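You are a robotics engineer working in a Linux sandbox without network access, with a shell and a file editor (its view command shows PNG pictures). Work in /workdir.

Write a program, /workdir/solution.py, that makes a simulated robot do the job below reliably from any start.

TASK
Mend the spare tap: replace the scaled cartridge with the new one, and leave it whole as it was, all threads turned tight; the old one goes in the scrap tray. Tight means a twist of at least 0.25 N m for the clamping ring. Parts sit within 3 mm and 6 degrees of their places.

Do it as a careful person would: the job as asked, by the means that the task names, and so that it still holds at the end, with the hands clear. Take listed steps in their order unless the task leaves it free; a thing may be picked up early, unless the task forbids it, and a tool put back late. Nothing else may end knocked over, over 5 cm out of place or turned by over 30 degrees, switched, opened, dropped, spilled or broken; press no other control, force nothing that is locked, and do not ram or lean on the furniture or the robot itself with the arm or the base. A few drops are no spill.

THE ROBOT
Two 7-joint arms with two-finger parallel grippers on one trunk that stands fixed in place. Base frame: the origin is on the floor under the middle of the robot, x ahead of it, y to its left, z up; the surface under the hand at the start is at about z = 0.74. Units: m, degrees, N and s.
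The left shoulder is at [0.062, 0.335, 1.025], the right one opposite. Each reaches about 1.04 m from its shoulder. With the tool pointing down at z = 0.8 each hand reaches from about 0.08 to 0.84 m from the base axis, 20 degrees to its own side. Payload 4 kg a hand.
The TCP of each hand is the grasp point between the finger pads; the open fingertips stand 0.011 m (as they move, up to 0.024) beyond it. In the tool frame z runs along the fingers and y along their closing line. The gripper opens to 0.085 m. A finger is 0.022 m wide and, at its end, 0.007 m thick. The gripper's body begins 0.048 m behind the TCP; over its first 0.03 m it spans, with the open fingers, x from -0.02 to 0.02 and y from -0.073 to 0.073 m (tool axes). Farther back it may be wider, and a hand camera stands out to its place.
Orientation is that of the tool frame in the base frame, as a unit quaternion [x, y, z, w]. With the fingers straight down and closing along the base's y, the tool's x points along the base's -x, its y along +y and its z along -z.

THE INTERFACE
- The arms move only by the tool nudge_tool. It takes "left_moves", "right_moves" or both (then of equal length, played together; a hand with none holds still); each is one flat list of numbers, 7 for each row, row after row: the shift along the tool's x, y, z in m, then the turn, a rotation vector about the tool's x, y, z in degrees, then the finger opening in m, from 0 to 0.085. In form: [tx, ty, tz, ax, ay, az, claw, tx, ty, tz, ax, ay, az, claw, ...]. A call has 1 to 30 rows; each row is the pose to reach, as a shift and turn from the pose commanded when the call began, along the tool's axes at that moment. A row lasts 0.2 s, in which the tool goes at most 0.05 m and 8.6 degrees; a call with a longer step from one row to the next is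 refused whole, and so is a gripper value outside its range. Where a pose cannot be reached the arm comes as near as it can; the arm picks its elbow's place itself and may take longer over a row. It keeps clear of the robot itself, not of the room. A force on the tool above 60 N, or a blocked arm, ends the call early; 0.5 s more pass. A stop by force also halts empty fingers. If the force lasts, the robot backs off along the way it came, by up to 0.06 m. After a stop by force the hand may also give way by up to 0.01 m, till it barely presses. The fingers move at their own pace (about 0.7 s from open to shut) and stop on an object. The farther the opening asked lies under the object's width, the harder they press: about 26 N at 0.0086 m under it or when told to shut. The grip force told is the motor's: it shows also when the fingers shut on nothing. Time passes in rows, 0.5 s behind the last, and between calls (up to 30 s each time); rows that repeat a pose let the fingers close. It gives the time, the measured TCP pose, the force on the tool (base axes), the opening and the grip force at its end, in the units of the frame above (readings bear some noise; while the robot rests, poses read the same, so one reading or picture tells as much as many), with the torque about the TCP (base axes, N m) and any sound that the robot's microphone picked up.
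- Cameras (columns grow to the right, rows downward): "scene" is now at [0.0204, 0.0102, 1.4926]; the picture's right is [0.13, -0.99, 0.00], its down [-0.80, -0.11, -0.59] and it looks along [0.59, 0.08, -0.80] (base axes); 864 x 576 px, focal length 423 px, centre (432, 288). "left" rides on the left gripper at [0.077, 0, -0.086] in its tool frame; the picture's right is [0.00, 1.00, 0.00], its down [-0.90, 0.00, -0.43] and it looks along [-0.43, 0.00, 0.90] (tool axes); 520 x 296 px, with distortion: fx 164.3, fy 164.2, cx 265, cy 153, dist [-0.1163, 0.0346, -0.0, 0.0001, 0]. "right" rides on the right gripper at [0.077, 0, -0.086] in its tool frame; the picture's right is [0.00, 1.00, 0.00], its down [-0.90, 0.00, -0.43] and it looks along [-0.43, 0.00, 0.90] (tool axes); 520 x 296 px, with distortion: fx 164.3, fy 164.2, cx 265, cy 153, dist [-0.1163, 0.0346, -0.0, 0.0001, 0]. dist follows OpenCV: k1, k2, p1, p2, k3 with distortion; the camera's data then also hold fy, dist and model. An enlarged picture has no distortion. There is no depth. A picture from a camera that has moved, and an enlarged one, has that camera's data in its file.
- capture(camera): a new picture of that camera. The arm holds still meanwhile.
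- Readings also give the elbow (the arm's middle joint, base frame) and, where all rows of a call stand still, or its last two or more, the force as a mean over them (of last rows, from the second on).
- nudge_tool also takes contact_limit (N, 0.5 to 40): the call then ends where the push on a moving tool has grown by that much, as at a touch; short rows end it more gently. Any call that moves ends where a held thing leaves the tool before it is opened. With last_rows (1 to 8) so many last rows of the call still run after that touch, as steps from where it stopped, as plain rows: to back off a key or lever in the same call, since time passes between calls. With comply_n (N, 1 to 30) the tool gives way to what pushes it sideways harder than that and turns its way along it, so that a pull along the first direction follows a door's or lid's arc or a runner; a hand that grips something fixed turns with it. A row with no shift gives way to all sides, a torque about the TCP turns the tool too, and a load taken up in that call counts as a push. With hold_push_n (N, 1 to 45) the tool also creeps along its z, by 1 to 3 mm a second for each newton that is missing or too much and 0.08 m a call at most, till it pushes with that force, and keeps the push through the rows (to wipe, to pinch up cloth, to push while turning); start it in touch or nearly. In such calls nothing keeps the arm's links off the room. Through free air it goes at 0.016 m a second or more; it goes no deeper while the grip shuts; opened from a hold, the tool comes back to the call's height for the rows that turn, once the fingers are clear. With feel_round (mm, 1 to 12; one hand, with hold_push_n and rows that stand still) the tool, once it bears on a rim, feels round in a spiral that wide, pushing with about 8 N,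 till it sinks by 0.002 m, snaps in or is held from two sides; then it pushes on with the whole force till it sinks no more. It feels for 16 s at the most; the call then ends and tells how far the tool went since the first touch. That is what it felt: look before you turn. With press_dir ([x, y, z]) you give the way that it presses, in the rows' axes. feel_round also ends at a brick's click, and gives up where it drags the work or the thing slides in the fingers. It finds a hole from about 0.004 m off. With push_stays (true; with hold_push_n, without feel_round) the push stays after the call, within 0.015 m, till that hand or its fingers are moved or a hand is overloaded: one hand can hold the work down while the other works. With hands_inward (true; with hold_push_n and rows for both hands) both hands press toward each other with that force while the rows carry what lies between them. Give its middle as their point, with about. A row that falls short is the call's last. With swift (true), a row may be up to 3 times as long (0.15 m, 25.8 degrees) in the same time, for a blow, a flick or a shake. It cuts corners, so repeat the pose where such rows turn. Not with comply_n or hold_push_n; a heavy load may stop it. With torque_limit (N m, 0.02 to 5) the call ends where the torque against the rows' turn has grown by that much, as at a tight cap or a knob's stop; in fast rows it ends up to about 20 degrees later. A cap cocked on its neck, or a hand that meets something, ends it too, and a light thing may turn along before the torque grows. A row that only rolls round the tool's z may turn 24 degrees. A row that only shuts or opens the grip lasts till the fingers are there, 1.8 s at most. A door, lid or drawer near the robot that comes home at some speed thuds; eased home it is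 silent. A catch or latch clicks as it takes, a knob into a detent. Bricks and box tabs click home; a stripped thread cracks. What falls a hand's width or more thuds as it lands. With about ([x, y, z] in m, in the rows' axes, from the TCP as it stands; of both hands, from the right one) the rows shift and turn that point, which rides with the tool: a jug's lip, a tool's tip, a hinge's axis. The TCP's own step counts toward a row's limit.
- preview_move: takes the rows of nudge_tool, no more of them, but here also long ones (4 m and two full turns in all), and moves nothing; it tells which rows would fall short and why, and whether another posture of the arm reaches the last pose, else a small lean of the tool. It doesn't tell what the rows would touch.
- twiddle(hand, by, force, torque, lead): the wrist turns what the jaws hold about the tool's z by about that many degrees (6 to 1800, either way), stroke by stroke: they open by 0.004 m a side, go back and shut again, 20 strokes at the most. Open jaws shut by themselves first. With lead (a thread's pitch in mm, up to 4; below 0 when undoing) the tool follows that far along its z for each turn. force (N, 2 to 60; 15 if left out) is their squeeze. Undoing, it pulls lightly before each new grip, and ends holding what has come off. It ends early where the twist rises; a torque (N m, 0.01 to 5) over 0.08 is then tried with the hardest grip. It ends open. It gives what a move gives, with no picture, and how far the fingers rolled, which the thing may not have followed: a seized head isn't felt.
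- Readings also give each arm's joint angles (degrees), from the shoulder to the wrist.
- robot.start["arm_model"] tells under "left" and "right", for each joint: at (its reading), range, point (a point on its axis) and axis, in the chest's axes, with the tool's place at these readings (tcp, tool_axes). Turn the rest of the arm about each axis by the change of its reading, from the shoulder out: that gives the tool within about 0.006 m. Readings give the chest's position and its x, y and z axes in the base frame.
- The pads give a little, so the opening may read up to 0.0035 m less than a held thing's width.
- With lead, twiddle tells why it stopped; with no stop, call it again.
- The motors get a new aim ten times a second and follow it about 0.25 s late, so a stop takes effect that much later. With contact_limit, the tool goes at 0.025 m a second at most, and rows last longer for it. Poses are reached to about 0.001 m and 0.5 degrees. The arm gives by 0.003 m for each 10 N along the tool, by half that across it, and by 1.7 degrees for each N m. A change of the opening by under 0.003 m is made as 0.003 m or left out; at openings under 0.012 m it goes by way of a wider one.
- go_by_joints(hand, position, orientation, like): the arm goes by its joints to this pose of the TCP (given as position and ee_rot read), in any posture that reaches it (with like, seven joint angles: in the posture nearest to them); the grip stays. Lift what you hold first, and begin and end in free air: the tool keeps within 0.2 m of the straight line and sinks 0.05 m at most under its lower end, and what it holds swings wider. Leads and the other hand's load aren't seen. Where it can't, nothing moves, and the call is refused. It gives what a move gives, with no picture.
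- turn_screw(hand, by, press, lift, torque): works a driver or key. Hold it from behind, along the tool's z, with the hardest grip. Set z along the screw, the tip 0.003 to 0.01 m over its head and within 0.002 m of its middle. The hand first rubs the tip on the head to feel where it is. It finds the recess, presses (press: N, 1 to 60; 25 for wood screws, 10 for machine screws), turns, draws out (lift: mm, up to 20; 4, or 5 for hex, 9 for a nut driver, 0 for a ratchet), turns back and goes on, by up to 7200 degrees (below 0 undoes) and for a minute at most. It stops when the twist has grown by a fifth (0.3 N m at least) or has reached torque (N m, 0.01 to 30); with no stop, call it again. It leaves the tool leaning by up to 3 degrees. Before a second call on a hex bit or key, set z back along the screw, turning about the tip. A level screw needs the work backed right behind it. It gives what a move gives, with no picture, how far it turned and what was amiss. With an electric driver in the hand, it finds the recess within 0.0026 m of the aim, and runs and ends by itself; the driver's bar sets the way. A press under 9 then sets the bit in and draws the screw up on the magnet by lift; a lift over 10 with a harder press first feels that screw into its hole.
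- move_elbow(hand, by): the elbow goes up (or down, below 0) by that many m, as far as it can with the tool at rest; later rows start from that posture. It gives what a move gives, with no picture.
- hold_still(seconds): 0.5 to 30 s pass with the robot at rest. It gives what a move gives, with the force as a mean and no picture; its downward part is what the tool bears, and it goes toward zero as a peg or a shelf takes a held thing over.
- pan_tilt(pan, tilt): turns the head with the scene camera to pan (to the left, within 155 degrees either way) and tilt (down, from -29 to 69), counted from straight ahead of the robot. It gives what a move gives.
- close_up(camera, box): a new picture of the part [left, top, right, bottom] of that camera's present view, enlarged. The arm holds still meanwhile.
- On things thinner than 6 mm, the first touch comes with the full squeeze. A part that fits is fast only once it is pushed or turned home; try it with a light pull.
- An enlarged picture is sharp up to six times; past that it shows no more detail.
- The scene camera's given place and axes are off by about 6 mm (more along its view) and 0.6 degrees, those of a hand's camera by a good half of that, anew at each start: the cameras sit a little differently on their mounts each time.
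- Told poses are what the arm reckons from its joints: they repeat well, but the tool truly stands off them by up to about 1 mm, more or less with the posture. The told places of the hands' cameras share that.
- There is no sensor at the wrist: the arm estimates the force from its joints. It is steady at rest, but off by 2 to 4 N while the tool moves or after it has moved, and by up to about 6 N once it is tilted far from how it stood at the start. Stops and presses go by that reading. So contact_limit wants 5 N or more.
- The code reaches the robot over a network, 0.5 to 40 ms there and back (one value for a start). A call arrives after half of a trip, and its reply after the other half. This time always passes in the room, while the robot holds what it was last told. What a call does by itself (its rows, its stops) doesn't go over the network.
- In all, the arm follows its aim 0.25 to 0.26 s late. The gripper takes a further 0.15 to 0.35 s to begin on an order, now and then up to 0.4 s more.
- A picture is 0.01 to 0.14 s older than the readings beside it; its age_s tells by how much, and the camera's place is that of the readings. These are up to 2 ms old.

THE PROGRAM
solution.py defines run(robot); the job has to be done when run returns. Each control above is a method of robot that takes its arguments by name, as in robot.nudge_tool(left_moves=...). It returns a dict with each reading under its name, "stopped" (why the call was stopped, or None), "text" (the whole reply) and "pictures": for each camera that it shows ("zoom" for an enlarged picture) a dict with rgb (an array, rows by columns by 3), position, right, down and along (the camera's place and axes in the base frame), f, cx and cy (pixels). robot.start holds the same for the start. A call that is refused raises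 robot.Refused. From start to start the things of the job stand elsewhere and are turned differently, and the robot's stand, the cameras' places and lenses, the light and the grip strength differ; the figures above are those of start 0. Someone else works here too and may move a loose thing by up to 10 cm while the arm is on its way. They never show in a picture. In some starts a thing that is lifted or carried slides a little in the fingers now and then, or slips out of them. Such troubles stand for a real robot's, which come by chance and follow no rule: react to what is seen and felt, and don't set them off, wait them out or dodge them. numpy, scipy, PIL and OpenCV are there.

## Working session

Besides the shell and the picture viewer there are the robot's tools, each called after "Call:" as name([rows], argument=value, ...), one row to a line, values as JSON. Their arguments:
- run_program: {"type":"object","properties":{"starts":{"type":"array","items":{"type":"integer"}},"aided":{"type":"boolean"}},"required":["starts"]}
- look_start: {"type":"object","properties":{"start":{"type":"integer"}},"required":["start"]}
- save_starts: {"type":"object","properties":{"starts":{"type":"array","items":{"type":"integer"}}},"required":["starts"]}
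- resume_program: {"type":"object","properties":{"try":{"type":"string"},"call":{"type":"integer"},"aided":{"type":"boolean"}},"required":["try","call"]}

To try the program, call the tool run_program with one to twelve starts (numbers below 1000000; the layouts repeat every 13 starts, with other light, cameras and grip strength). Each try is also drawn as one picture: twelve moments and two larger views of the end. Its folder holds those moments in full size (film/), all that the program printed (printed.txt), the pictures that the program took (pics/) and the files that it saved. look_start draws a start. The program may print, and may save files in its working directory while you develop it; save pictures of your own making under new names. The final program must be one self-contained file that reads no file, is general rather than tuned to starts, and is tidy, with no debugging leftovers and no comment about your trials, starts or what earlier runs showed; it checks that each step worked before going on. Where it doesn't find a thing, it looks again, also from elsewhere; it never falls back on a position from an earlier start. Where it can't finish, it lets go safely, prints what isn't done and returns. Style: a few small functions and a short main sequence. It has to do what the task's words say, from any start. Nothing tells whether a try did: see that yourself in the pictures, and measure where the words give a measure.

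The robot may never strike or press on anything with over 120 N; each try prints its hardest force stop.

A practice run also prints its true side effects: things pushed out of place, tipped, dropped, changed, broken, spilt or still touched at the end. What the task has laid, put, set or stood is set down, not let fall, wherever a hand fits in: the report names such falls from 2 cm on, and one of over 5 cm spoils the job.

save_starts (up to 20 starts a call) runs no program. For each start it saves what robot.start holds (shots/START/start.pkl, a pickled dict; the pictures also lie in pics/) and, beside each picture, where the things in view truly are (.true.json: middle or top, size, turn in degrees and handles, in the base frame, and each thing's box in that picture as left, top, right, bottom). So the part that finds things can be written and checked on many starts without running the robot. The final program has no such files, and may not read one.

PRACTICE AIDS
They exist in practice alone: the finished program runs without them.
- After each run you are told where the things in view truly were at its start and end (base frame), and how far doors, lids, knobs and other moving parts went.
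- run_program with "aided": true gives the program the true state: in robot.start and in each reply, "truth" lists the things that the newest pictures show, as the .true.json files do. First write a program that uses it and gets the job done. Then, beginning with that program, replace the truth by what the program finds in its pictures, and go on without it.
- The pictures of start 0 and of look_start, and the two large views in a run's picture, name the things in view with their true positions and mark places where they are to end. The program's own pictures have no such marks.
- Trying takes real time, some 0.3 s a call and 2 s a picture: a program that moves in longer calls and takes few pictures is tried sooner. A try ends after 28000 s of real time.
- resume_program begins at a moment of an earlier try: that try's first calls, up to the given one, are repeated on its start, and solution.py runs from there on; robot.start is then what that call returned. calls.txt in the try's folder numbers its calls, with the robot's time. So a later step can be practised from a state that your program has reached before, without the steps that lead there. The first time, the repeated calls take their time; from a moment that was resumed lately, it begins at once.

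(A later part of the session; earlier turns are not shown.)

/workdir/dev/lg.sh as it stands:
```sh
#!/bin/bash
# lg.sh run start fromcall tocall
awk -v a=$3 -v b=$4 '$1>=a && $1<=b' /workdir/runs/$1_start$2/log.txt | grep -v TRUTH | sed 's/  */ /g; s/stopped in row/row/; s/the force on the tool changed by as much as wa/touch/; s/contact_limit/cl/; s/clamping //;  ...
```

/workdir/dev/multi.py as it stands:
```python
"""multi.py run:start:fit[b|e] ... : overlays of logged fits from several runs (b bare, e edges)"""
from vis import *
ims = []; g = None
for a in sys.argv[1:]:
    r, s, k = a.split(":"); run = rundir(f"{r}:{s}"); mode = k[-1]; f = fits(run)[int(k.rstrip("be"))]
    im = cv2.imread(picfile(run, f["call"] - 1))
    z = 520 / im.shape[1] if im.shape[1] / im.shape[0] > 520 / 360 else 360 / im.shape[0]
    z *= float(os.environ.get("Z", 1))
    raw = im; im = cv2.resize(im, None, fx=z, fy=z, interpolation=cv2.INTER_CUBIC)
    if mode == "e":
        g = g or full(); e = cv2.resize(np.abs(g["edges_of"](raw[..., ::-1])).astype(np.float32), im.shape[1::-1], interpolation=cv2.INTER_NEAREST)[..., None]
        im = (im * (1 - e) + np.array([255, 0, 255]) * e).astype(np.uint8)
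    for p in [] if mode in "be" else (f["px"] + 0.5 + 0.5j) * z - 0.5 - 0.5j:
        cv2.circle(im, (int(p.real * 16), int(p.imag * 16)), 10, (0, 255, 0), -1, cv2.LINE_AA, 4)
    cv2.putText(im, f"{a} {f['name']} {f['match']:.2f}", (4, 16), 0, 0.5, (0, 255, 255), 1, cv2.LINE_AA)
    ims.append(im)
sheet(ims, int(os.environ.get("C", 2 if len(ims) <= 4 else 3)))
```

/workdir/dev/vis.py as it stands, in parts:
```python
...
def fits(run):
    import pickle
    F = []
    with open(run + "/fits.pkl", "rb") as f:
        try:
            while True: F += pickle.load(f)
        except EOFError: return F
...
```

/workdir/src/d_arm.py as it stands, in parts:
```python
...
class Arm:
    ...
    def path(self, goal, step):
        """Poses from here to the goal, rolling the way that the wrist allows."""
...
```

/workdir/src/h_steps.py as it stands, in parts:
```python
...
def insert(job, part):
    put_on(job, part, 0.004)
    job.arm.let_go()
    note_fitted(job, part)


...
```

View /workdir/runs/020_start17/film.png

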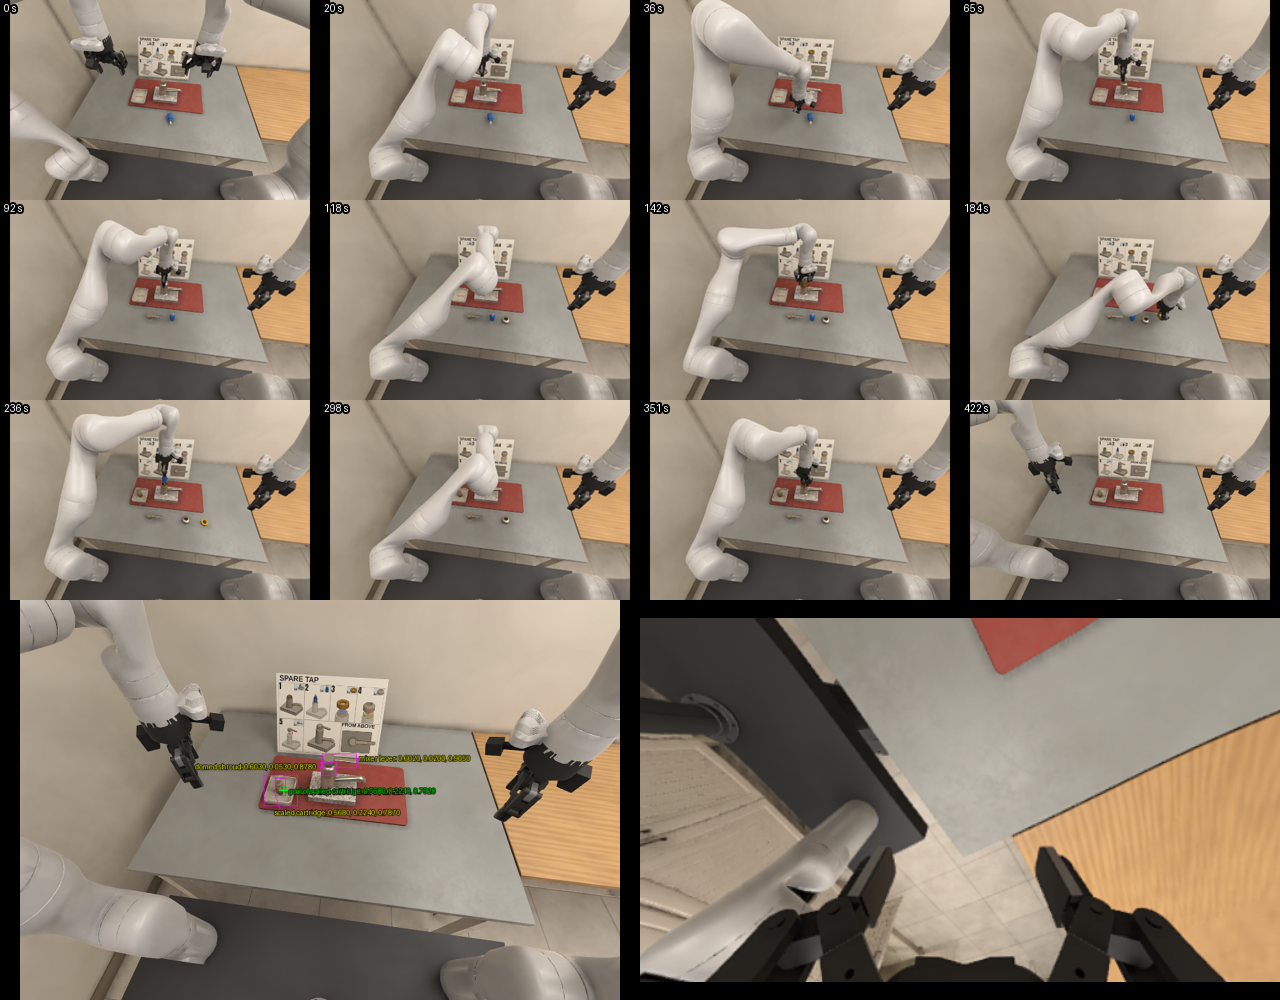

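```bash
cd /workdir && dev/lg.sh 020 20 100 146 | grep -E "FIT|MISHAP|set down" | cut -c1-170; dev/lg.sh 020 14 44 62 | grep -E "FIT|MISHAP|left the" | cut -c1-170;  dev/lg.sh 020 14 218 234 | grep -E "FIT|MISHAP|left the"| cut -c1-170; python3 - <<'E'
import sys; sys.path.insert(0,'/workdir/dev')
from vis import *
names={}
for r in glob.glob('/workdir/runs/020*'):
    for f in fits(r):
        for n,t in f.get('all',{}).items(): names.setdefault(n,t)
for n,t in names.items():
    if 'cartridge' not in n and n not in ('mixer lever','domed shroud','clamping ring'): print({k:v for k,v in t.items() if k!='box'})
E
```

```text
 105 189.7 set down scaled high 0.0323
 109 193.4 FIT 19 scaled match=0.02 col=0.36 p=[0.6199 0.1356 0.752 ] h=-89.3 tilt=1.6 TRUE [0.613, 0.201, 0.775] yaw -5.0 tilt 82 err=[ 6.5 -67.1 12.3]
 109 193.4 FIT 20 scaled match=0.01 col=0.43 p=[0.6232 0.1365 0.752 ] h=-89.5 tilt=1.7 TRUE [0.613, 0.201, 0.775] yaw -5.0 tilt 82 err=[ 9.7 -65.6 12.3]
 109 193.4 MISHAP the scaled is not where it was
 114 205.9 FIT 21 scaled match=0.40 col=0.19 p=[0.6812 0.076 0.7654] h=92.2 tilt=90.0 TRUE [0.613, 0.201, 0.775] yaw -5.0 tilt 82 err=[ 68.9 -160.2 -8.1]
 114 205.9 FIT 22 scaled match=0.50 col=0.19 p=[0.682 0.0759 0.7656] h=89.9 tilt=87.6 TRUE [0.613, 0.201, 0.775] yaw -5.0 tilt 82 err=[ 69.9 -160.2 -7.2]
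 117 218.0 FIT 23 scaled match=0.11 col=0.91 p=[0.6879 0.0221 0.7924] h=-71.5 tilt=90.0 
 117 218.0 FIT 24 scaled match=0.13 col=0.90 p=[0.6878 0.0222 0.7921] h=-49.1 tilt=89.4 
 120 222.8 FIT 25 scaled match=0.34 col=0.97 p=[0.4649 0.1316 0.74 ] h=65.0 tilt=0.0 TRUE [0.613, 0.201, 0.775] yaw -5.0 tilt 82 err=[-148.1 -68.4 0.5]
 120 222.8 FIT 26 scaled match=0.39 col=0.97 p=[0.4651 0.1314 0.7391] h=63.8 tilt=3.1 TRUE [0.613, 0.201, 0.775] yaw -5.0 tilt 82 err=[-148.8 -69. -0.7]
 123 232.8 FIT 27 scaled match=0.22 col=0.97 p=[0.4622 0.1298 0.74 ] h=-0.7 tilt=0.0 
 123 232.8 FIT 28 scaled match=0.22 col=0.97 p=[0.4627 0.1303 0.7408] h=-0.1 tilt=0.9 
 126 238.2 FIT 29 scaled match=0.67 col=0.22 p=[0.8705 0.1342 0.7574] h=80.5 tilt=90.0 TRUE [0.613, 0.201, 0.775] yaw -5.0 tilt 82 err=[ 254.5 -100.7 -16.1]
 126 238.2 FIT 30 scaled match=0.76 col=0.21 p=[0.8701 0.1325 0.7574] h=78.1 tilt=84.4 TRUE [0.613, 0.201, 0.775] yaw -5.0 tilt 82 err=[ 253.4 -101.8 -14.4]
 129 247.1 FIT 31 scaled match=0.25 col=0.89 p=[0.8817 0.1407 0.7574] h=84.2 tilt=90.0 
 129 247.1 FIT 32 scaled match=0.25 col=0.87 p=[0.8822 0.1404 0.7569] h=78.9 tilt=89.2 
 132 252.1 FIT 33 scaled match=0.23 col=1.00 p=[0.4706 0.0139 0.74 ] h=32.5 tilt=0.0 TRUE [0.613, 0.201, 0.775] yaw -5.0 tilt 82 err=[-142. -187.1 0.5]
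 132 252.1 FIT 34 scaled match=0.29 col=1.00 p=[0.4715 0.0102 0.7427] h=33.7 tilt=6.0 TRUE [0.613, 0.201, 0.775] yaw -5.0 tilt 82 err=[-143.4 -191. 2.3]
 132 252.1 FIT 35 scaled match=0.42 col=0.73 p=[0.6402 0.0089 0.8602] h=-90.6 tilt=15.5 TRUE [0.613, 0.201, 0.775] yaw -5.0 tilt 82 err=[ 22.4 -194.3 117.7]
 135 260.6 FIT 36 scaled match=0.00 col=0.80 p=[0.6404 0.0294 0.7924] h=87.0 tilt=90.0 
 135 260.6 FIT 37 scaled match=0.05 col=0.78 p=[0.639 0.0304 0.7924] h=-98.1 tilt=90.6 
 135 260.6 FIT 38 scaled match=0.49 col=0.83 p=[0.6418 0.0098 0.8673] h=-91.2 tilt=2.4 
 135 260.6 FIT 39 scaled match=0.49 col=0.83 p=[0.6418 0.0098 0.8673] h=-91.2 tilt=2.4 
 139 272.5 FIT 40 scaled match=0.36 col=0.66 p=[0.6433 0.022 0.8673] h=-6.0 tilt=2.4 
 139 272.5 FIT 41 scaled match=0.42 col=0.67 p=[0.6441 0.0198 0.8668] h=-4.5 tilt=4.3 
 142 275.1 FIT 42 scaled match=0.24 col=0.67 p=[0.6454 0.0245 0.8673] h=-6.9 tilt=2.4 
 142 275.1 FIT 43 scaled match=0.27 col=0.67 p=[0.6452 0.0234 0.8668] h=-7.6 tilt=3.4 
 142 275.1 MISHAP the scaled is not where it was
 146 279.9 FIT 44 scaled match=0.32 col=1.00 p=[ 0.6916 -0.0692 0.7924] h=-1.2 tilt=90.0 
 146 279.9 FIT 45 scaled match=0.34 col=1.00 p=[ 0.6921 -0.0693 0.7922] h=-147.2 tilt=91.7 
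 146 279.9 FIT 46 scaled match=0.48 col=0.86 p=[0.6442 0.0109 0.8619] h=-90.6 tilt=1.1 
 48 90.6 l p=[0.5207 0.0159 0.9435] h=-90.3 tilt=0.5 err=[111.2 68.8 149.7] F=[1.4, 0.3, -0.6] Tz=0.02 w=0.0333 wr=48 q56=12,71 ['heard: thud', 'row 7 (left hand): the he
 49 92.2 MISHAP the lever slipped out of the hand
 52 94.9 FIT 17 lever match=0.54 col=0.77 p=[ 0.3967 -0.1049 0.7652] h=-7.7 tilt=180.0 TRUE [0.431, -0.106, 0.753] yaw 85.0 tilt 0 err=[-2.6 1.1 -0.7]
 52 94.9 FIT 18 lever match=0.61 col=0.77 p=[ 0.3959 -0.1058 0.7627] h=-5.2 tilt=176.0 TRUE [0.431, -0.106, 0.753] yaw 85.0 tilt 0 err=[-2.8 -0.3 -2.9]
 52 94.9 FIT 19 lever match=0.27 col=0.95 p=[0.5902 0.0545 0.8924] h=-90.9 tilt=18.7 TRUE [0.431, -0.106, 0.753] yaw 85.0 tilt 0 err=[155.6 129.6 151.3]
 55 113.1 FIT 20 lever match=0.51 col=0.99 p=[ 0.3979 -0.1024 0.7394] h=-2.2 tilt=0.0 TRUE [0.431, -0.106, 0.753] yaw 85.0 tilt 0 err=[-1.4 3.6 -0.7]
 55 113.1 FIT 21 lever match=0.58 col=1.00 p=[ 0.398 -0.1025 0.7395] h=-4.5 tilt=0.3 TRUE [0.431, -0.106, 0.753] yaw 85.0 tilt 0 err=[-1.4 3.5 -0.6]
 58 118.8 FIT 22 tap match=0.57 col=0.66 p=[0.5925 0.0598 0.7474] h=-89.7 tilt=0.0 TRUE [0.593, 0.026, 0.812] yaw 0.0 tilt 0 err=[-0.3 0.8 -0.6]
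 220 386.9 l p=[0.4848 0.0999 0.8675] h=-89.8 tilt=0.3 err=[-110. 39.5 -80. ] F=[0.9, -0.5, -1.5] Tz=-0.02 w=0.0285 wr=66 q56=-6,52 ['row 8 (left hand): the held thing le
 221 388.6 MISHAP the shroud slipped out of the hand
 224 392.1 FIT 46 shroud match=0.56 col=0.42 p=[0.4794 0.2233 0.7778] h=179.1 tilt=90.0 TRUE [0.514, 0.097, 0.775] yaw 93.0 tilt 90 err=[-21.2 126.1 2.8]
 224 392.1 FIT 47 shroud match=0.68 col=0.40 p=[0.4787 0.2233 0.7796] h=-0.6 tilt=92.2 TRUE [0.514, 0.097, 0.775] yaw 93.0 tilt 90 err=[-22.1 126.3 4.3]
 224 392.1 FIT 48 shroud match=0.44 col=0.28 p=[0.5918 0.0554 0.8628] h=-93.2 tilt=16.2 TRUE [0.514, 0.097, 0.775] yaw 93.0 tilt 90 err=[ 76.8 -39.1 98.9]
 227 399.4 FIT 49 shroud match=0.23 col=0.62 p=[0.5093 0.2307 0.7778] h=-2.1 tilt=90.0 TRUE [0.514, 0.097, 0.775] yaw 93.0 tilt 90 err=[-18. 134. 2.8]
 227 399.4 FIT 50 shroud match=0.21 col=0.62 p=[0.5091 0.2249 0.7785] h=-179.6 tilt=90.5 TRUE [0.514, 0.097, 0.775] yaw 93.0 tilt 90 err=[-17.9 128.5 3.4]
 230 403.6 FIT 51 shroud match=0.35 col=1.00 p=[ 0.5303 -0.0089 0.7738] h=-179.2 tilt=90.0 TRUE [0.514, 0.097, 0.775] yaw 93.0 tilt 90 err=[ 29.7 -105.8 -1.2]
 230 403.6 FIT 52 shroud match=0.54 col=1.00 p=[ 0.5304 -0.0088 0.7745] h=-178.2 tilt=87.0 TRUE [0.514, 0.097, 0.775] yaw 93.0 tilt 90 err=[ 29.6 -105.8 -0. ]
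 230 403.6 FIT 53 shroud match=0.47 col=0.25 p=[0.5914 0.0601 0.8594] h=-89.8 tilt=11.5 TRUE [0.514, 0.097, 0.775] yaw 93.0 tilt 90 err=[ 79.3 -36.5 96.4]
 233 411.6 FIT 54 shroud match=0.27 col=1.00 p=[ 0.5323 -0.0162 0.7738] h=179.1 tilt=90.0 TRUE [0.514, 0.097, 0.775] yaw 93.0 tilt 90 err=[ 31.7 -113.3 -1.2]
 233 411.6 FIT 55 shroud match=0.53 col=1.00 p=[ 0.5309 -0.0161 0.7739] h=0.1 tilt=93.3 TRUE [0.514, 0.097, 0.775] yaw 93.0 tilt 90 err=[ 30. -113.1 -1.7]
{'name': 'tap scrap', 'top': [0.558, 0.23, 0.752], 'size': [0.094, 0.114], 'yaw': -90.0}
{'name': 'scrap tray', 'centre': [0.558, 0.23, 0.76], 'size': [0.1, 0.12, 0.024], 'yaw': -90.0, 'tilt': 0, 'foot_top_z': [0.748, 0.772]}
{'name': 'spare tap', 'centre': [0.593, 0.026, 0.812], 'size': [0.124, 0.197, 0.128], 'yaw': 0.0, 'tilt': 0, 'foot_top_z': [0.748, 0.876]}
{'name': 'red work board', 'centre': [0.613, 0.035, 0.744], 'size': [0.53, 0.27, 0.008], 'yaw': -90.0, 'tilt': 0, 'foot_top_z': [0.74, 0.748]}
{'name': 'spare tap leaflet', 'centre': [0.883, 0.081, 0.873], 'size': [0.42, 0.193, 0.265], 'yaw': -88.0, 'tilt': 0, 'foot_top_z': [0.74, 1.005]}
```

```bash
cd /workdir && W=260 dev/lg.sh 020 20 92 108 | sed 's/TRUE.*tilt//'; cd dev; python3 multi.py 020:20:18 020:20:19 020:20:22 020:20:30 020:20:38 020:20:41 020:14:47 020:14:52 020:14:55
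```

```text
 92 169.7 FIT 17 tap match=0.63 col=0.86 p=[0.6435 0.0101 0.748 ] h=-89.8 tilt=0.0  0 err=[ 0.7 0.1 -0. ]
 93 170.7 r p=[0.6435 0.0097 0.9423] h=90.4 tilt=0.3 err=[-0. -0.4 1. ] F=[-0.4, 1.0, -0.2] Tz=0.1 w=0.0287 wr=-55 q56=19,92 
 94 172.6 r p=[0.6429 0.0104 0.9149] h=90.3 tilt=0.4 err=[-0.6 0.3 -1.4] F=[1.0, 1.0, -2.1] Tz=0.05 w=0.0287 wr=-54 q56=19,89 {'cl': 8} 
 95 173.9 r p=[0.6432 0.0104 0.9165] h=90.3 tilt=0.3 err= F=[0.7, 0.8, 1.0] Tz=0.05 w=0.0087 wr=-54 q56=19,89 
 96 176.0 r p=[0.6326 0.058 0.965 ] h=90.3 tilt=0.1 err=[ 22.9 -122.8 96.5] F=[0.5, 0.1, 0.4] Tz=-0.04 w=0.0087 wr=-56 q56=19,109 ['right hand out of reach, approached as far as the arm can: row 7 (row 7: joint 4 at its end (1 is at']
 97 177.2 r p=[0.6282 0.0771 0.9485] h=90.3 tilt=0.5 err=[ 18.5 -103.7 80. ] F=[0.5, 0.4, -0.7] Tz=0.07 w=0.0087 wr=-54 q56=17,106 ['right hand out of reach, approached as far as the arm can: row 2 (row 2: joint 4 at its end (1 is at']
 99 178.2 FIT 18 scrap tray match=0.62 col=0.96 p=[0.6086 0.1788 0.748 ] h=-89.8 tilt=0.0  0 err=[ 0.6 -1.2 -0. ]
 100 179.8 r p=[0.6247 0.0842 0.9487] h=90.3 tilt=0.6 err=[ 15. -96.6 98.2] F=[-0.3, 0.5, -1.3] Tz=0.07 w=0.0087 wr=-54 q56=17,107 ['right hand out of reach, approached as far as the arm can: row 3 (row 3: joint 4 at its end (1 is at']
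 101 180.8 r p=[0.6218 0.0991 0.9313] h=90.3 tilt=0.8 err=[ 12.1 -81.7 80.8] F=[-0.4, 0.1, -0.1] Tz=0.08 w=0.0087 wr=-53 q56=17,105 ['right hand out of reach, approached as far as the arm can: row 2 (row 2: joint 4 at its end (1 is at']
 102 184.6 r p=[0.6153 0.1263 0.893 ] h=90.3 tilt=1.1 err=[ 5.6 -54.5 72.5] F=[0.5, 1.5, -0.5] Tz=0.19 w=0.0087 wr=-51 q56=-4,102 {'cl': 6} ['right hand out of reach, approached as far as the arm can: row 13 (row 13: joint 4 at its end (1 is ']
 103 186.5 r p=[0.6122 0.1367 0.8768] h=90.3 tilt=1.1 err=[ 2.5 -44.1 56.3] F=[0.0, 0.9, -0.4] Tz=0.09 w=0.0087 wr=-50 q56=-8,101 {'cl': 6} 
 104 187.6 r p=[0.6119 0.1385 0.8736] h=90.3 tilt=1.1 err=[ 2.2 -42.3 53.1] F=[-0.2, 1.0, 0.3] Tz=0.2 w=0.0087 wr=-50 q56=-8,101 {'cl': 6} ['right hand out of reach, approached as far as the arm can: row 2 (row 2: joint 4 at its end (1 is at']
 105 189.7 r p=[0.6098 0.1471 0.8608] h=90.3 tilt=1.4 err=[ 0.1 -33.7 40.3] F=[0.0, -0.6, -2.1] Tz=0.02 w=0.0087 wr=-50 q56=-17,99 {'cl': 6} ['right hand out of reach, approached as far as the arm can: row 5 (row 5: joint 4 at its end (1 is at']
 105 189.7 set down scaled high 0.0323
 106 190.8 r p=[0.6099 0.1471 0.8609] h=90.3 tilt=1.4 err= F=[0.0, 0.0, -1.3] Tz=0.04 w=0.0287 wr=-50 q56=-17,100 
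 107 192.3 r p=[0.6081 0.1456 0.8828] h=90.3 tilt=1.8 err=[ -1.8 -1.5 -23.1] F=[1.6, 0.8, -0.9] Tz=0.07 w=0.0287 wr=-50 q56=-22,101 ['right hand out of reach, approached as far as the arm can: row 2 (row 2: joint 4 at its end (1 is at']
```

View /tmp/m.png

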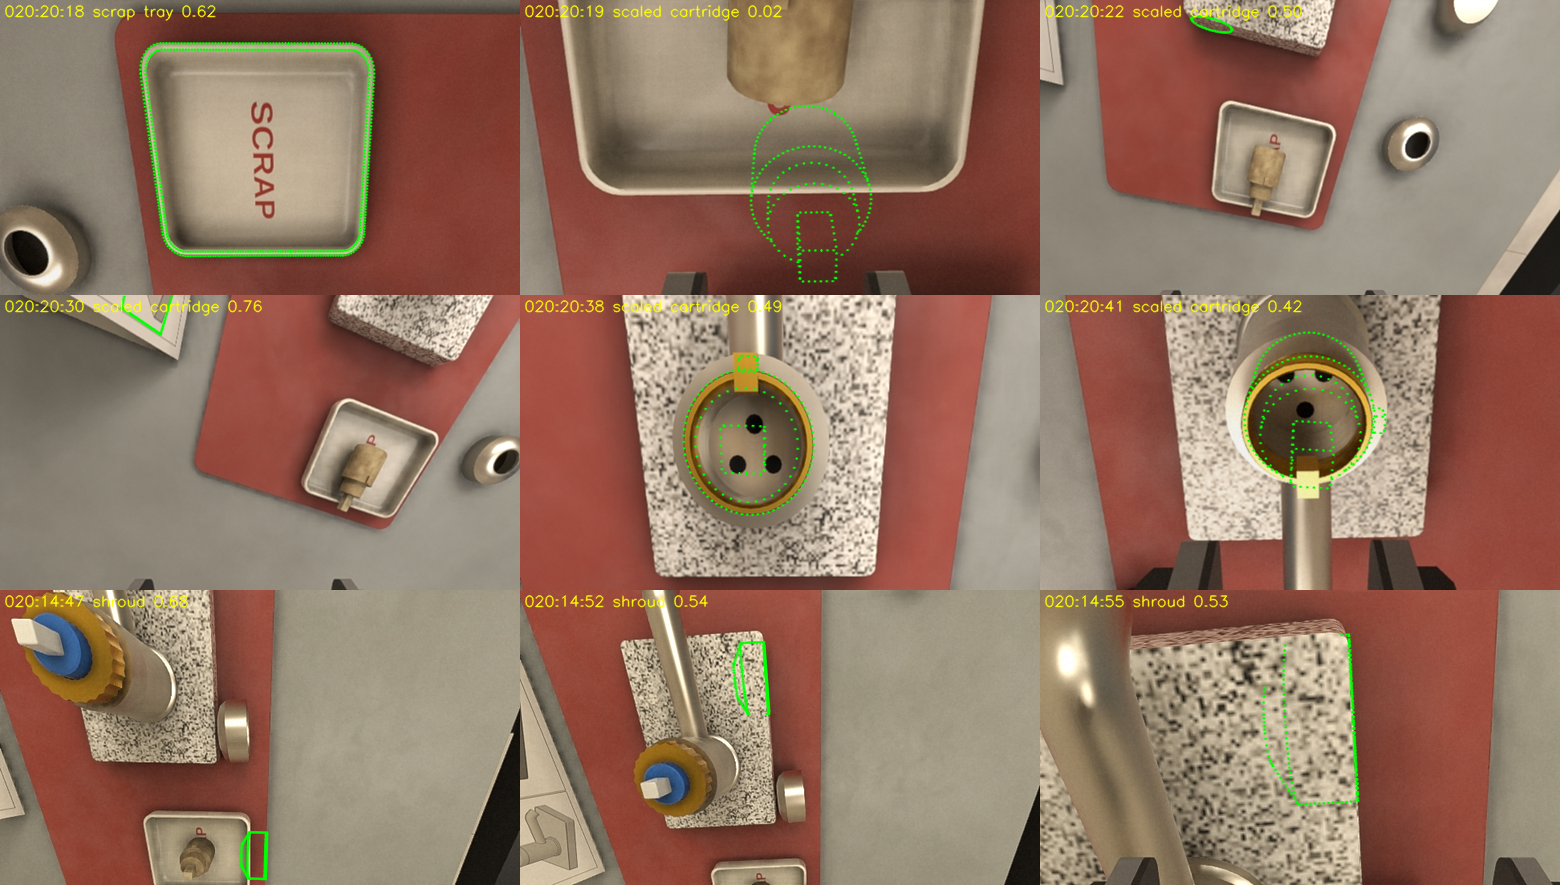

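```bash
cd /workdir; wc -l src/*.py; cat src/a_geom.py src/b_pic.py
```

```text
  156 src/a_geom.py
  140 src/b_pic.py
   72 src/c_things.py
  174 src/d_arm.py
   96 src/e_job.py
  201 src/f_find.py
  128 src/g_handle.py
  290 src/h_steps.py
   59 src/z_dev.py
 1316 total
"""Replace the cartridge of a mixer tap.

Things are found by fitting the outlines of simple solid models to the edges in the pictures.
A pose is a 4 x 4 matrix. A thing's frame lies in the middle of its foot, with z up its axis and
x along its lug, arm or spout.
"""
import functools
import itertools

import cv2
import numpy as np
from scipy.ndimage import maximum_filter1d
from scipy.optimize import least_squares
from scipy.spatial import ConvexHull, cKDTree
from scipy.spatial.transform import Rotation

inv, norm = np.linalg.inv, np.linalg.norm


class Mishap(Exception):
    """A step went wrong and may be tried again."""


class Stuck(Exception):
    """The job cannot go on."""


# ------------------------------------------------------------------ poses

def pose(at=(0, 0, 0), heading=0.0, tilt=(0, 0, 0)):
    """The pose at a place, turned about z by heading and then by the rotation vector tilt."""
    m = np.eye(4)
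    m[:3, :3] = (Rotation.from_rotvec(tilt, degrees=True)
                 * Rotation.from_euler("z", heading, degrees=True)).as_matrix()
    m[:3, 3] = at
    return m


def up(height):
    return pose((0, 0, height))


def apply(m, points):
    return points @ m[:3, :3].T + m[:3, 3]


def changed(m, change, frame=None):
    """The pose shifted (mm) and turned (degrees) in a frame, or else about its own origin."""
    frame = pose(m[:3, 3]) if frame is None else frame
    return frame @ pose(change[:3] / 1000, tilt=change[3:]) @ inv(frame) @ m


def heading_of(m, axis=0):
    return np.degrees(np.arctan2(m[1, axis], m[0, axis]))


def tilt_of(m):
    return np.degrees(np.arccos(np.clip(m[2, 2], -1, 1)))


def angle_between(a, b):
    return np.degrees(Rotation.from_matrix(a[:3, :3].T @ b[:3, :3]).magnitude())


def gap(a, b):
    """The level distance between two poses."""
    return norm(a[:2, 3] - b[:2, 3])


def wrap(angle):
    return (angle + 180) % 360 - 180


def grid(xs, ys):
    return np.array([(x, y, 0) for x in xs for y in ys], float)


FLIP = pose(tilt=(180, 0, 0))


# ------------------------------------------------------------------ shapes, with sizes in mm

class Solid:
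    """A convex piece: its corners, its faces and the pairs of corners joined by a sharp edge."""

    def __init__(self, corners, edges):
        self.corners = corners
        self.edges = {tuple(sorted(e)) for e in edges}
        self.faces = np.unique(ConvexHull(corners).equations.round(6), axis=0)


def lathe(*rims, smooth=(), sides=36, stretch=(0, 0)):
    """A round solid from its sharp rims and its smooth ones, each as (radius, height).
    Stretched, it is a block with rounded corners."""
    angles = (np.arange(sides) + 0.5) * 2 * np.pi / sides
    circle = np.transpose([np.cos(angles), np.sin(angles)])
    corners = [(*(r * way + stretch * np.sign(way)), z) for r, z in rims + smooth for way in circle]
    return Solid(np.array(corners) / 1000,
                 [(k * sides + i, k * sides + (i + 1) % sides) for k in range(len(rims)) for i in range(sides)])


def box(xs, ys, zs):
    return Solid(np.array(list(itertools.product(xs, ys, zs))) / 1000,
                 [(i, i | bit) for i in range(8) for bit in (1, 2, 4) if not i & bit])


def moved(m, solids):
    return [Solid(apply(m, s.corners), s.edges) for s in solids]


def dotted(ends, eye, spacing):
    """Points along the lines between pairs of ends, evenly as the eye sees them, and the lines' directions."""
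    starts, steps = ends[:, 0], ends[:, 1] - ends[:, 0]
    lengths = norm(np.cross(steps, starts - eye), axis=1) / norm(starts - eye, axis=1)
    counts = np.maximum(1, np.round(lengths / spacing)).astype(int)
    shares = np.concatenate([(np.arange(n) + 0.5) / n for n in counts])
    starts, steps = np.repeat(starts, counts, 0), np.repeat(steps, counts, 0)
    return starts + shares[:, None] * steps, steps / norm(steps, axis=1, keepdims=True)


def skin(solids):
    """Points all over the solids' surfaces."""
    points = [s.corners for s in solids]
    for s in solids:
        ranges = [np.linspace(a, b, 2 + int((b - a) / 0.006)) for a, b in zip(s.corners.min(0), s.corners.max(0))]
        lattice = np.array(list(itertools.product(*ranges)))
        depth = -(lattice @ s.faces[:, :3].T + s.faces[:, 3]).max(1)
        points.append(lattice[(depth > -1e-5) & (depth < 0.004)])
    return np.concatenate(points)


def hidden(solids, points, eye):
    """Which of the points one of the solids hides from the eye."""
    covered = np.zeros(len(points), bool)
    for s in solids:
        outside = points @ s.faces[:, :3].T + s.faces[:, 3] + 0.0002
        rate = (eye - points) @ s.faces[:, :3].T + 1e-12
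        enters = np.where(rate < 0, -outside / rate, 0).max(1).clip(0)
        leaves = np.where(rate > 0, -outside / rate, 1).min(1)
        covered |= enters < leaves
    return covered


def outline(solids, eye, spacing):
    """Points and directions of the edges and silhouettes that are seen from the eye."""
    ends = []
    for s in solids:
        rays = s.corners - eye
        view = Rotation.align_vectors([[0, 0, 1]], [rays.mean(0)])[0].apply(rays)
        silhouette = ConvexHull(view[:, :2] / view[:, 2:]).simplices
        ends.append(s.corners[list(s.edges | {tuple(sorted(e)) for e in silhouette})])
    points, ways = dotted(np.concatenate(ends), eye, spacing)
    seen = ~hidden(solids, points, eye)
    return points[seen], ways[seen]


# ------------------------------------------------------------------ pictures

def camera_pose(shot):
    m = pose(shot["position"])
    m[:3, :3] = Rotation.from_matrix(np.transpose([shot["right"], shot["down"], shot["along"]])).as_matrix()
    return m


def edges_of(rgb):
    """Thin edges as complex numbers: the length is their strength, the angle twice their normal's."""
    soft = cv2.GaussianBlur(rgb.astype(np.float32), (0, 0), 1.3)
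    gx, gy = (cv2.Sobel(soft, -1, *d) for d in ((1, 0), (0, 1)))
    gx, gy = (g - 0.5 * g.mean(2, keepdims=True) for g in (gx, gy))
    twice = ((gx + 1j * gy) ** 2).sum(2)
    slope = np.sqrt(twice) * 40
    floor = np.clip(2 * np.percentile(abs(slope), 25), 100, 200)
    thin = cv2.Canny(slope.real.astype(np.int16), slope.imag.astype(np.int16), floor, floor, L2gradient=True)
    return (thin > 0) * twice / (abs(twice) + (floor / 20) ** 2)


def colours_of(rgb):
    hue, saturation, _ = cv2.split(cv2.cvtColor(cv2.blur(rgb, (3, 3)).astype(np.float32), cv2.COLOR_RGB2HSV))
    masks = {"red": (abs(wrap(hue - 2)) < 14) & (saturation > 0.33),
             "brass": (abs(hue - 45) < 20) & (saturation > 0.58),
             "blue": (abs(hue - 220) < 25) & (saturation > 0.4)}
    masks["plain"] = ~np.any(list(masks.values()), 0)
    return masks


class Picture:
    """A picture without distortion. Places in it are complex numbers: column + 1j * row."""

    def __init__(self, shot, mount_error=np.eye(4)):
        self.rgb, self.call, self.told = shot["rgb"], STATE["pic"], camera_pose(shot)  #dev
        self.camera = camera_pose(shot) @ mount_error
        self.f, self.centre = shot["f"], complex(shot["cx"] - 0.5, shot["cy"] - 0.5)
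        self.edges, self.colours = edges_of(shot["rgb"]), colours_of(shot["rgb"])
        self.blurred = {}
        self.screens = []

    def pixels(self, points):
        seen = apply(inv(self.camera), points)
        return (seen[..., 0] + 1j * seen[..., 1]) / np.maximum(seen[..., 2], 1e-3) * self.f + self.centre

    def scale(self, points):
        """Pixels to the metre at these points."""
        return self.f / norm(points.reshape(-1, 3).mean(0) - self.camera[:3, 3])

    def normals(self, points, ways):
        run = self.pixels(points + 1e-4 * ways) - self.pixels(points)
        return 1j * run / (abs(run) + 1e-12)

    def colour(self, name, points):
        return sample(self.colours[name].astype(np.float32), np.atleast_2d(self.pixels(points)))

    def blank(self, points):
        """Rub out the edges where these points are seen."""
        at, mask = self.pixels(points), np.zeros(self.edges.shape, np.uint8)
        cv2.fillConvexPoly(mask, cv2.convexHull(np.transpose([at.real, at.imag]).astype(np.int32)), 1)
        self.edges[cv2.dilate(mask, np.ones((5, 5))) > 0] = 0
        self.blurred = {}

    def strength(self, at, normals, blur):
        """How nearly each place lies on an edge with that normal, up to 1."""
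        blur = max(1, round(blur))
        if blur not in self.blurred:
            edges = self.edges * abs(self.edges) if blur > 2 else self.edges
            parts = np.dstack([edges.real, edges.imag]).astype(np.float32)
            self.blurred[blur] = cv2.GaussianBlur(parts, (0, 0), blur) * blur * 2.5
        found, wanted = sample(self.blurred[blur], at), normals ** 2
        return np.minimum(found[..., 0] * wanted.real + found[..., 1] * wanted.imag, 1)

    def outline(self, solids, m, spacing=0.0015):
        """The part of the outline that this picture shows, and the share of it that nothing screens."""
        eye = self.camera[:3, 3]
        points, ways = outline(solids, apply(inv(m), eye), spacing)
        points, ways = apply(m, points), ways @ m[:3, :3].T
        at, (rows, columns) = self.pixels(points), self.edges.shape
        shown = (at.real > 0) & (at.real < columns) & (at.imag > 0) & (at.imag < rows)
        clear = shown & ~hidden(self.screens, points, eye)
        return points[clear], ways[clear], clear.sum() / max(shown.sum(), 1)

    def match(self, solids, m, shifts=np.zeros((1, 3)), grain=0.0004):
        """For each shift of the pose, the share of the outline that lies on edges."""
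        points, ways, share = self.outline(solids, m, max(grain, 0.0015))
        if len(points) < 40:
            return np.zeros(len(shifts))
        every = 1 + len(points) // 200 if len(shifts) > 1 else 1
        points, ways = points[::every], ways[::every]
        return self.strength(self.pixels(points + shifts[:, None]), self.normals(points, ways),
                             grain * self.scale(points)).mean(1) * min(1, share / 0.6)

    def misses(self, solids, m, reach):
        """Pairs the outline with the edges within reach; gives the misses (mm) as a function of the pose."""
        points, ways, _ = self.outline(solids, m)
        if not len(points):
            return lambda _: []
        normals, scale, offsets = self.normals(points, ways), self.scale(points), np.linspace(-1, 1, 25)
        probes = self.pixels(points)[:, None] + normals[:, None] * offsets * max(reach * scale, 2)
        strength = self.strength(probes, normals[:, None], 1) * np.exp(-1.5 * offsets ** 2)
        goals = probes[np.arange(len(points)), strength.argmax(1)]
        weights, own = strength.max(1).clip(0) * 1000 / scale, apply(inv(m), points)
        return lambda new: weights * ((self.pixels(apply(new, own)) - goals) / normals).real


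def sample(image, at):
    return cv2.remap(image, at.real.astype(np.float32), at.imag.astype(np.float32), cv2.INTER_LINEAR)


def refine(picture, solids, m, reach, spread, frame):
    """The pose near m that suits the edges best; spread tells how far each shift and turn may be off."""
    x = np.zeros(6)
    for within in np.geomspace(reach, 0.0007, 6):
        misses = picture.misses(solids, changed(m, x * spread, frame), within)
        x = least_squares(lambda y: np.concatenate([misses(changed(m, y * spread, frame)), y]), x, method="lm", max_nfev=14).x
    return changed(m, x * spread, frame)


def fit(picture, solids, guesses, radius, spread, grain=0.0015, frame=None):
    """(match, pose) of the best fit. Each guess is slid about within the radius in steps of grain,
    and the best few are refined."""
    steps = np.arange(-round(radius / grain), round(radius / grain) + 1) * grain
    shifts, rough = grid(steps, steps), []
    for m in guesses:
        match = picture.match(solids, m, shifts, grain)
        for _ in range(2):
            best = match.argmax()
            rough.append((match[best], pose(shifts[best]) @ m))
            match[norm(shifts - shifts[best], axis=1) < 3 * grain] = -1
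    rough.sort(key=lambda r: -r[0])
    fine = [refine(picture, solids, m, 1.7 * grain, spread, frame) for _, m in rough[:3 + len(guesses) // 40]]
    return max(((picture.match(solids, m)[0], m) for m in fine), key=lambda f: f[0])


FLAT = np.array([10, 10, 0, 0, 0, 10])
UNEVEN = np.array([10, 10, 2, 4, 4, 10])
IN_HAND = np.array([3, 0.3, 2, 0.3, 3, 3])
ON_MOUNT = np.array([5, 5, 5, 0.4, 0.4, 0.4])
```

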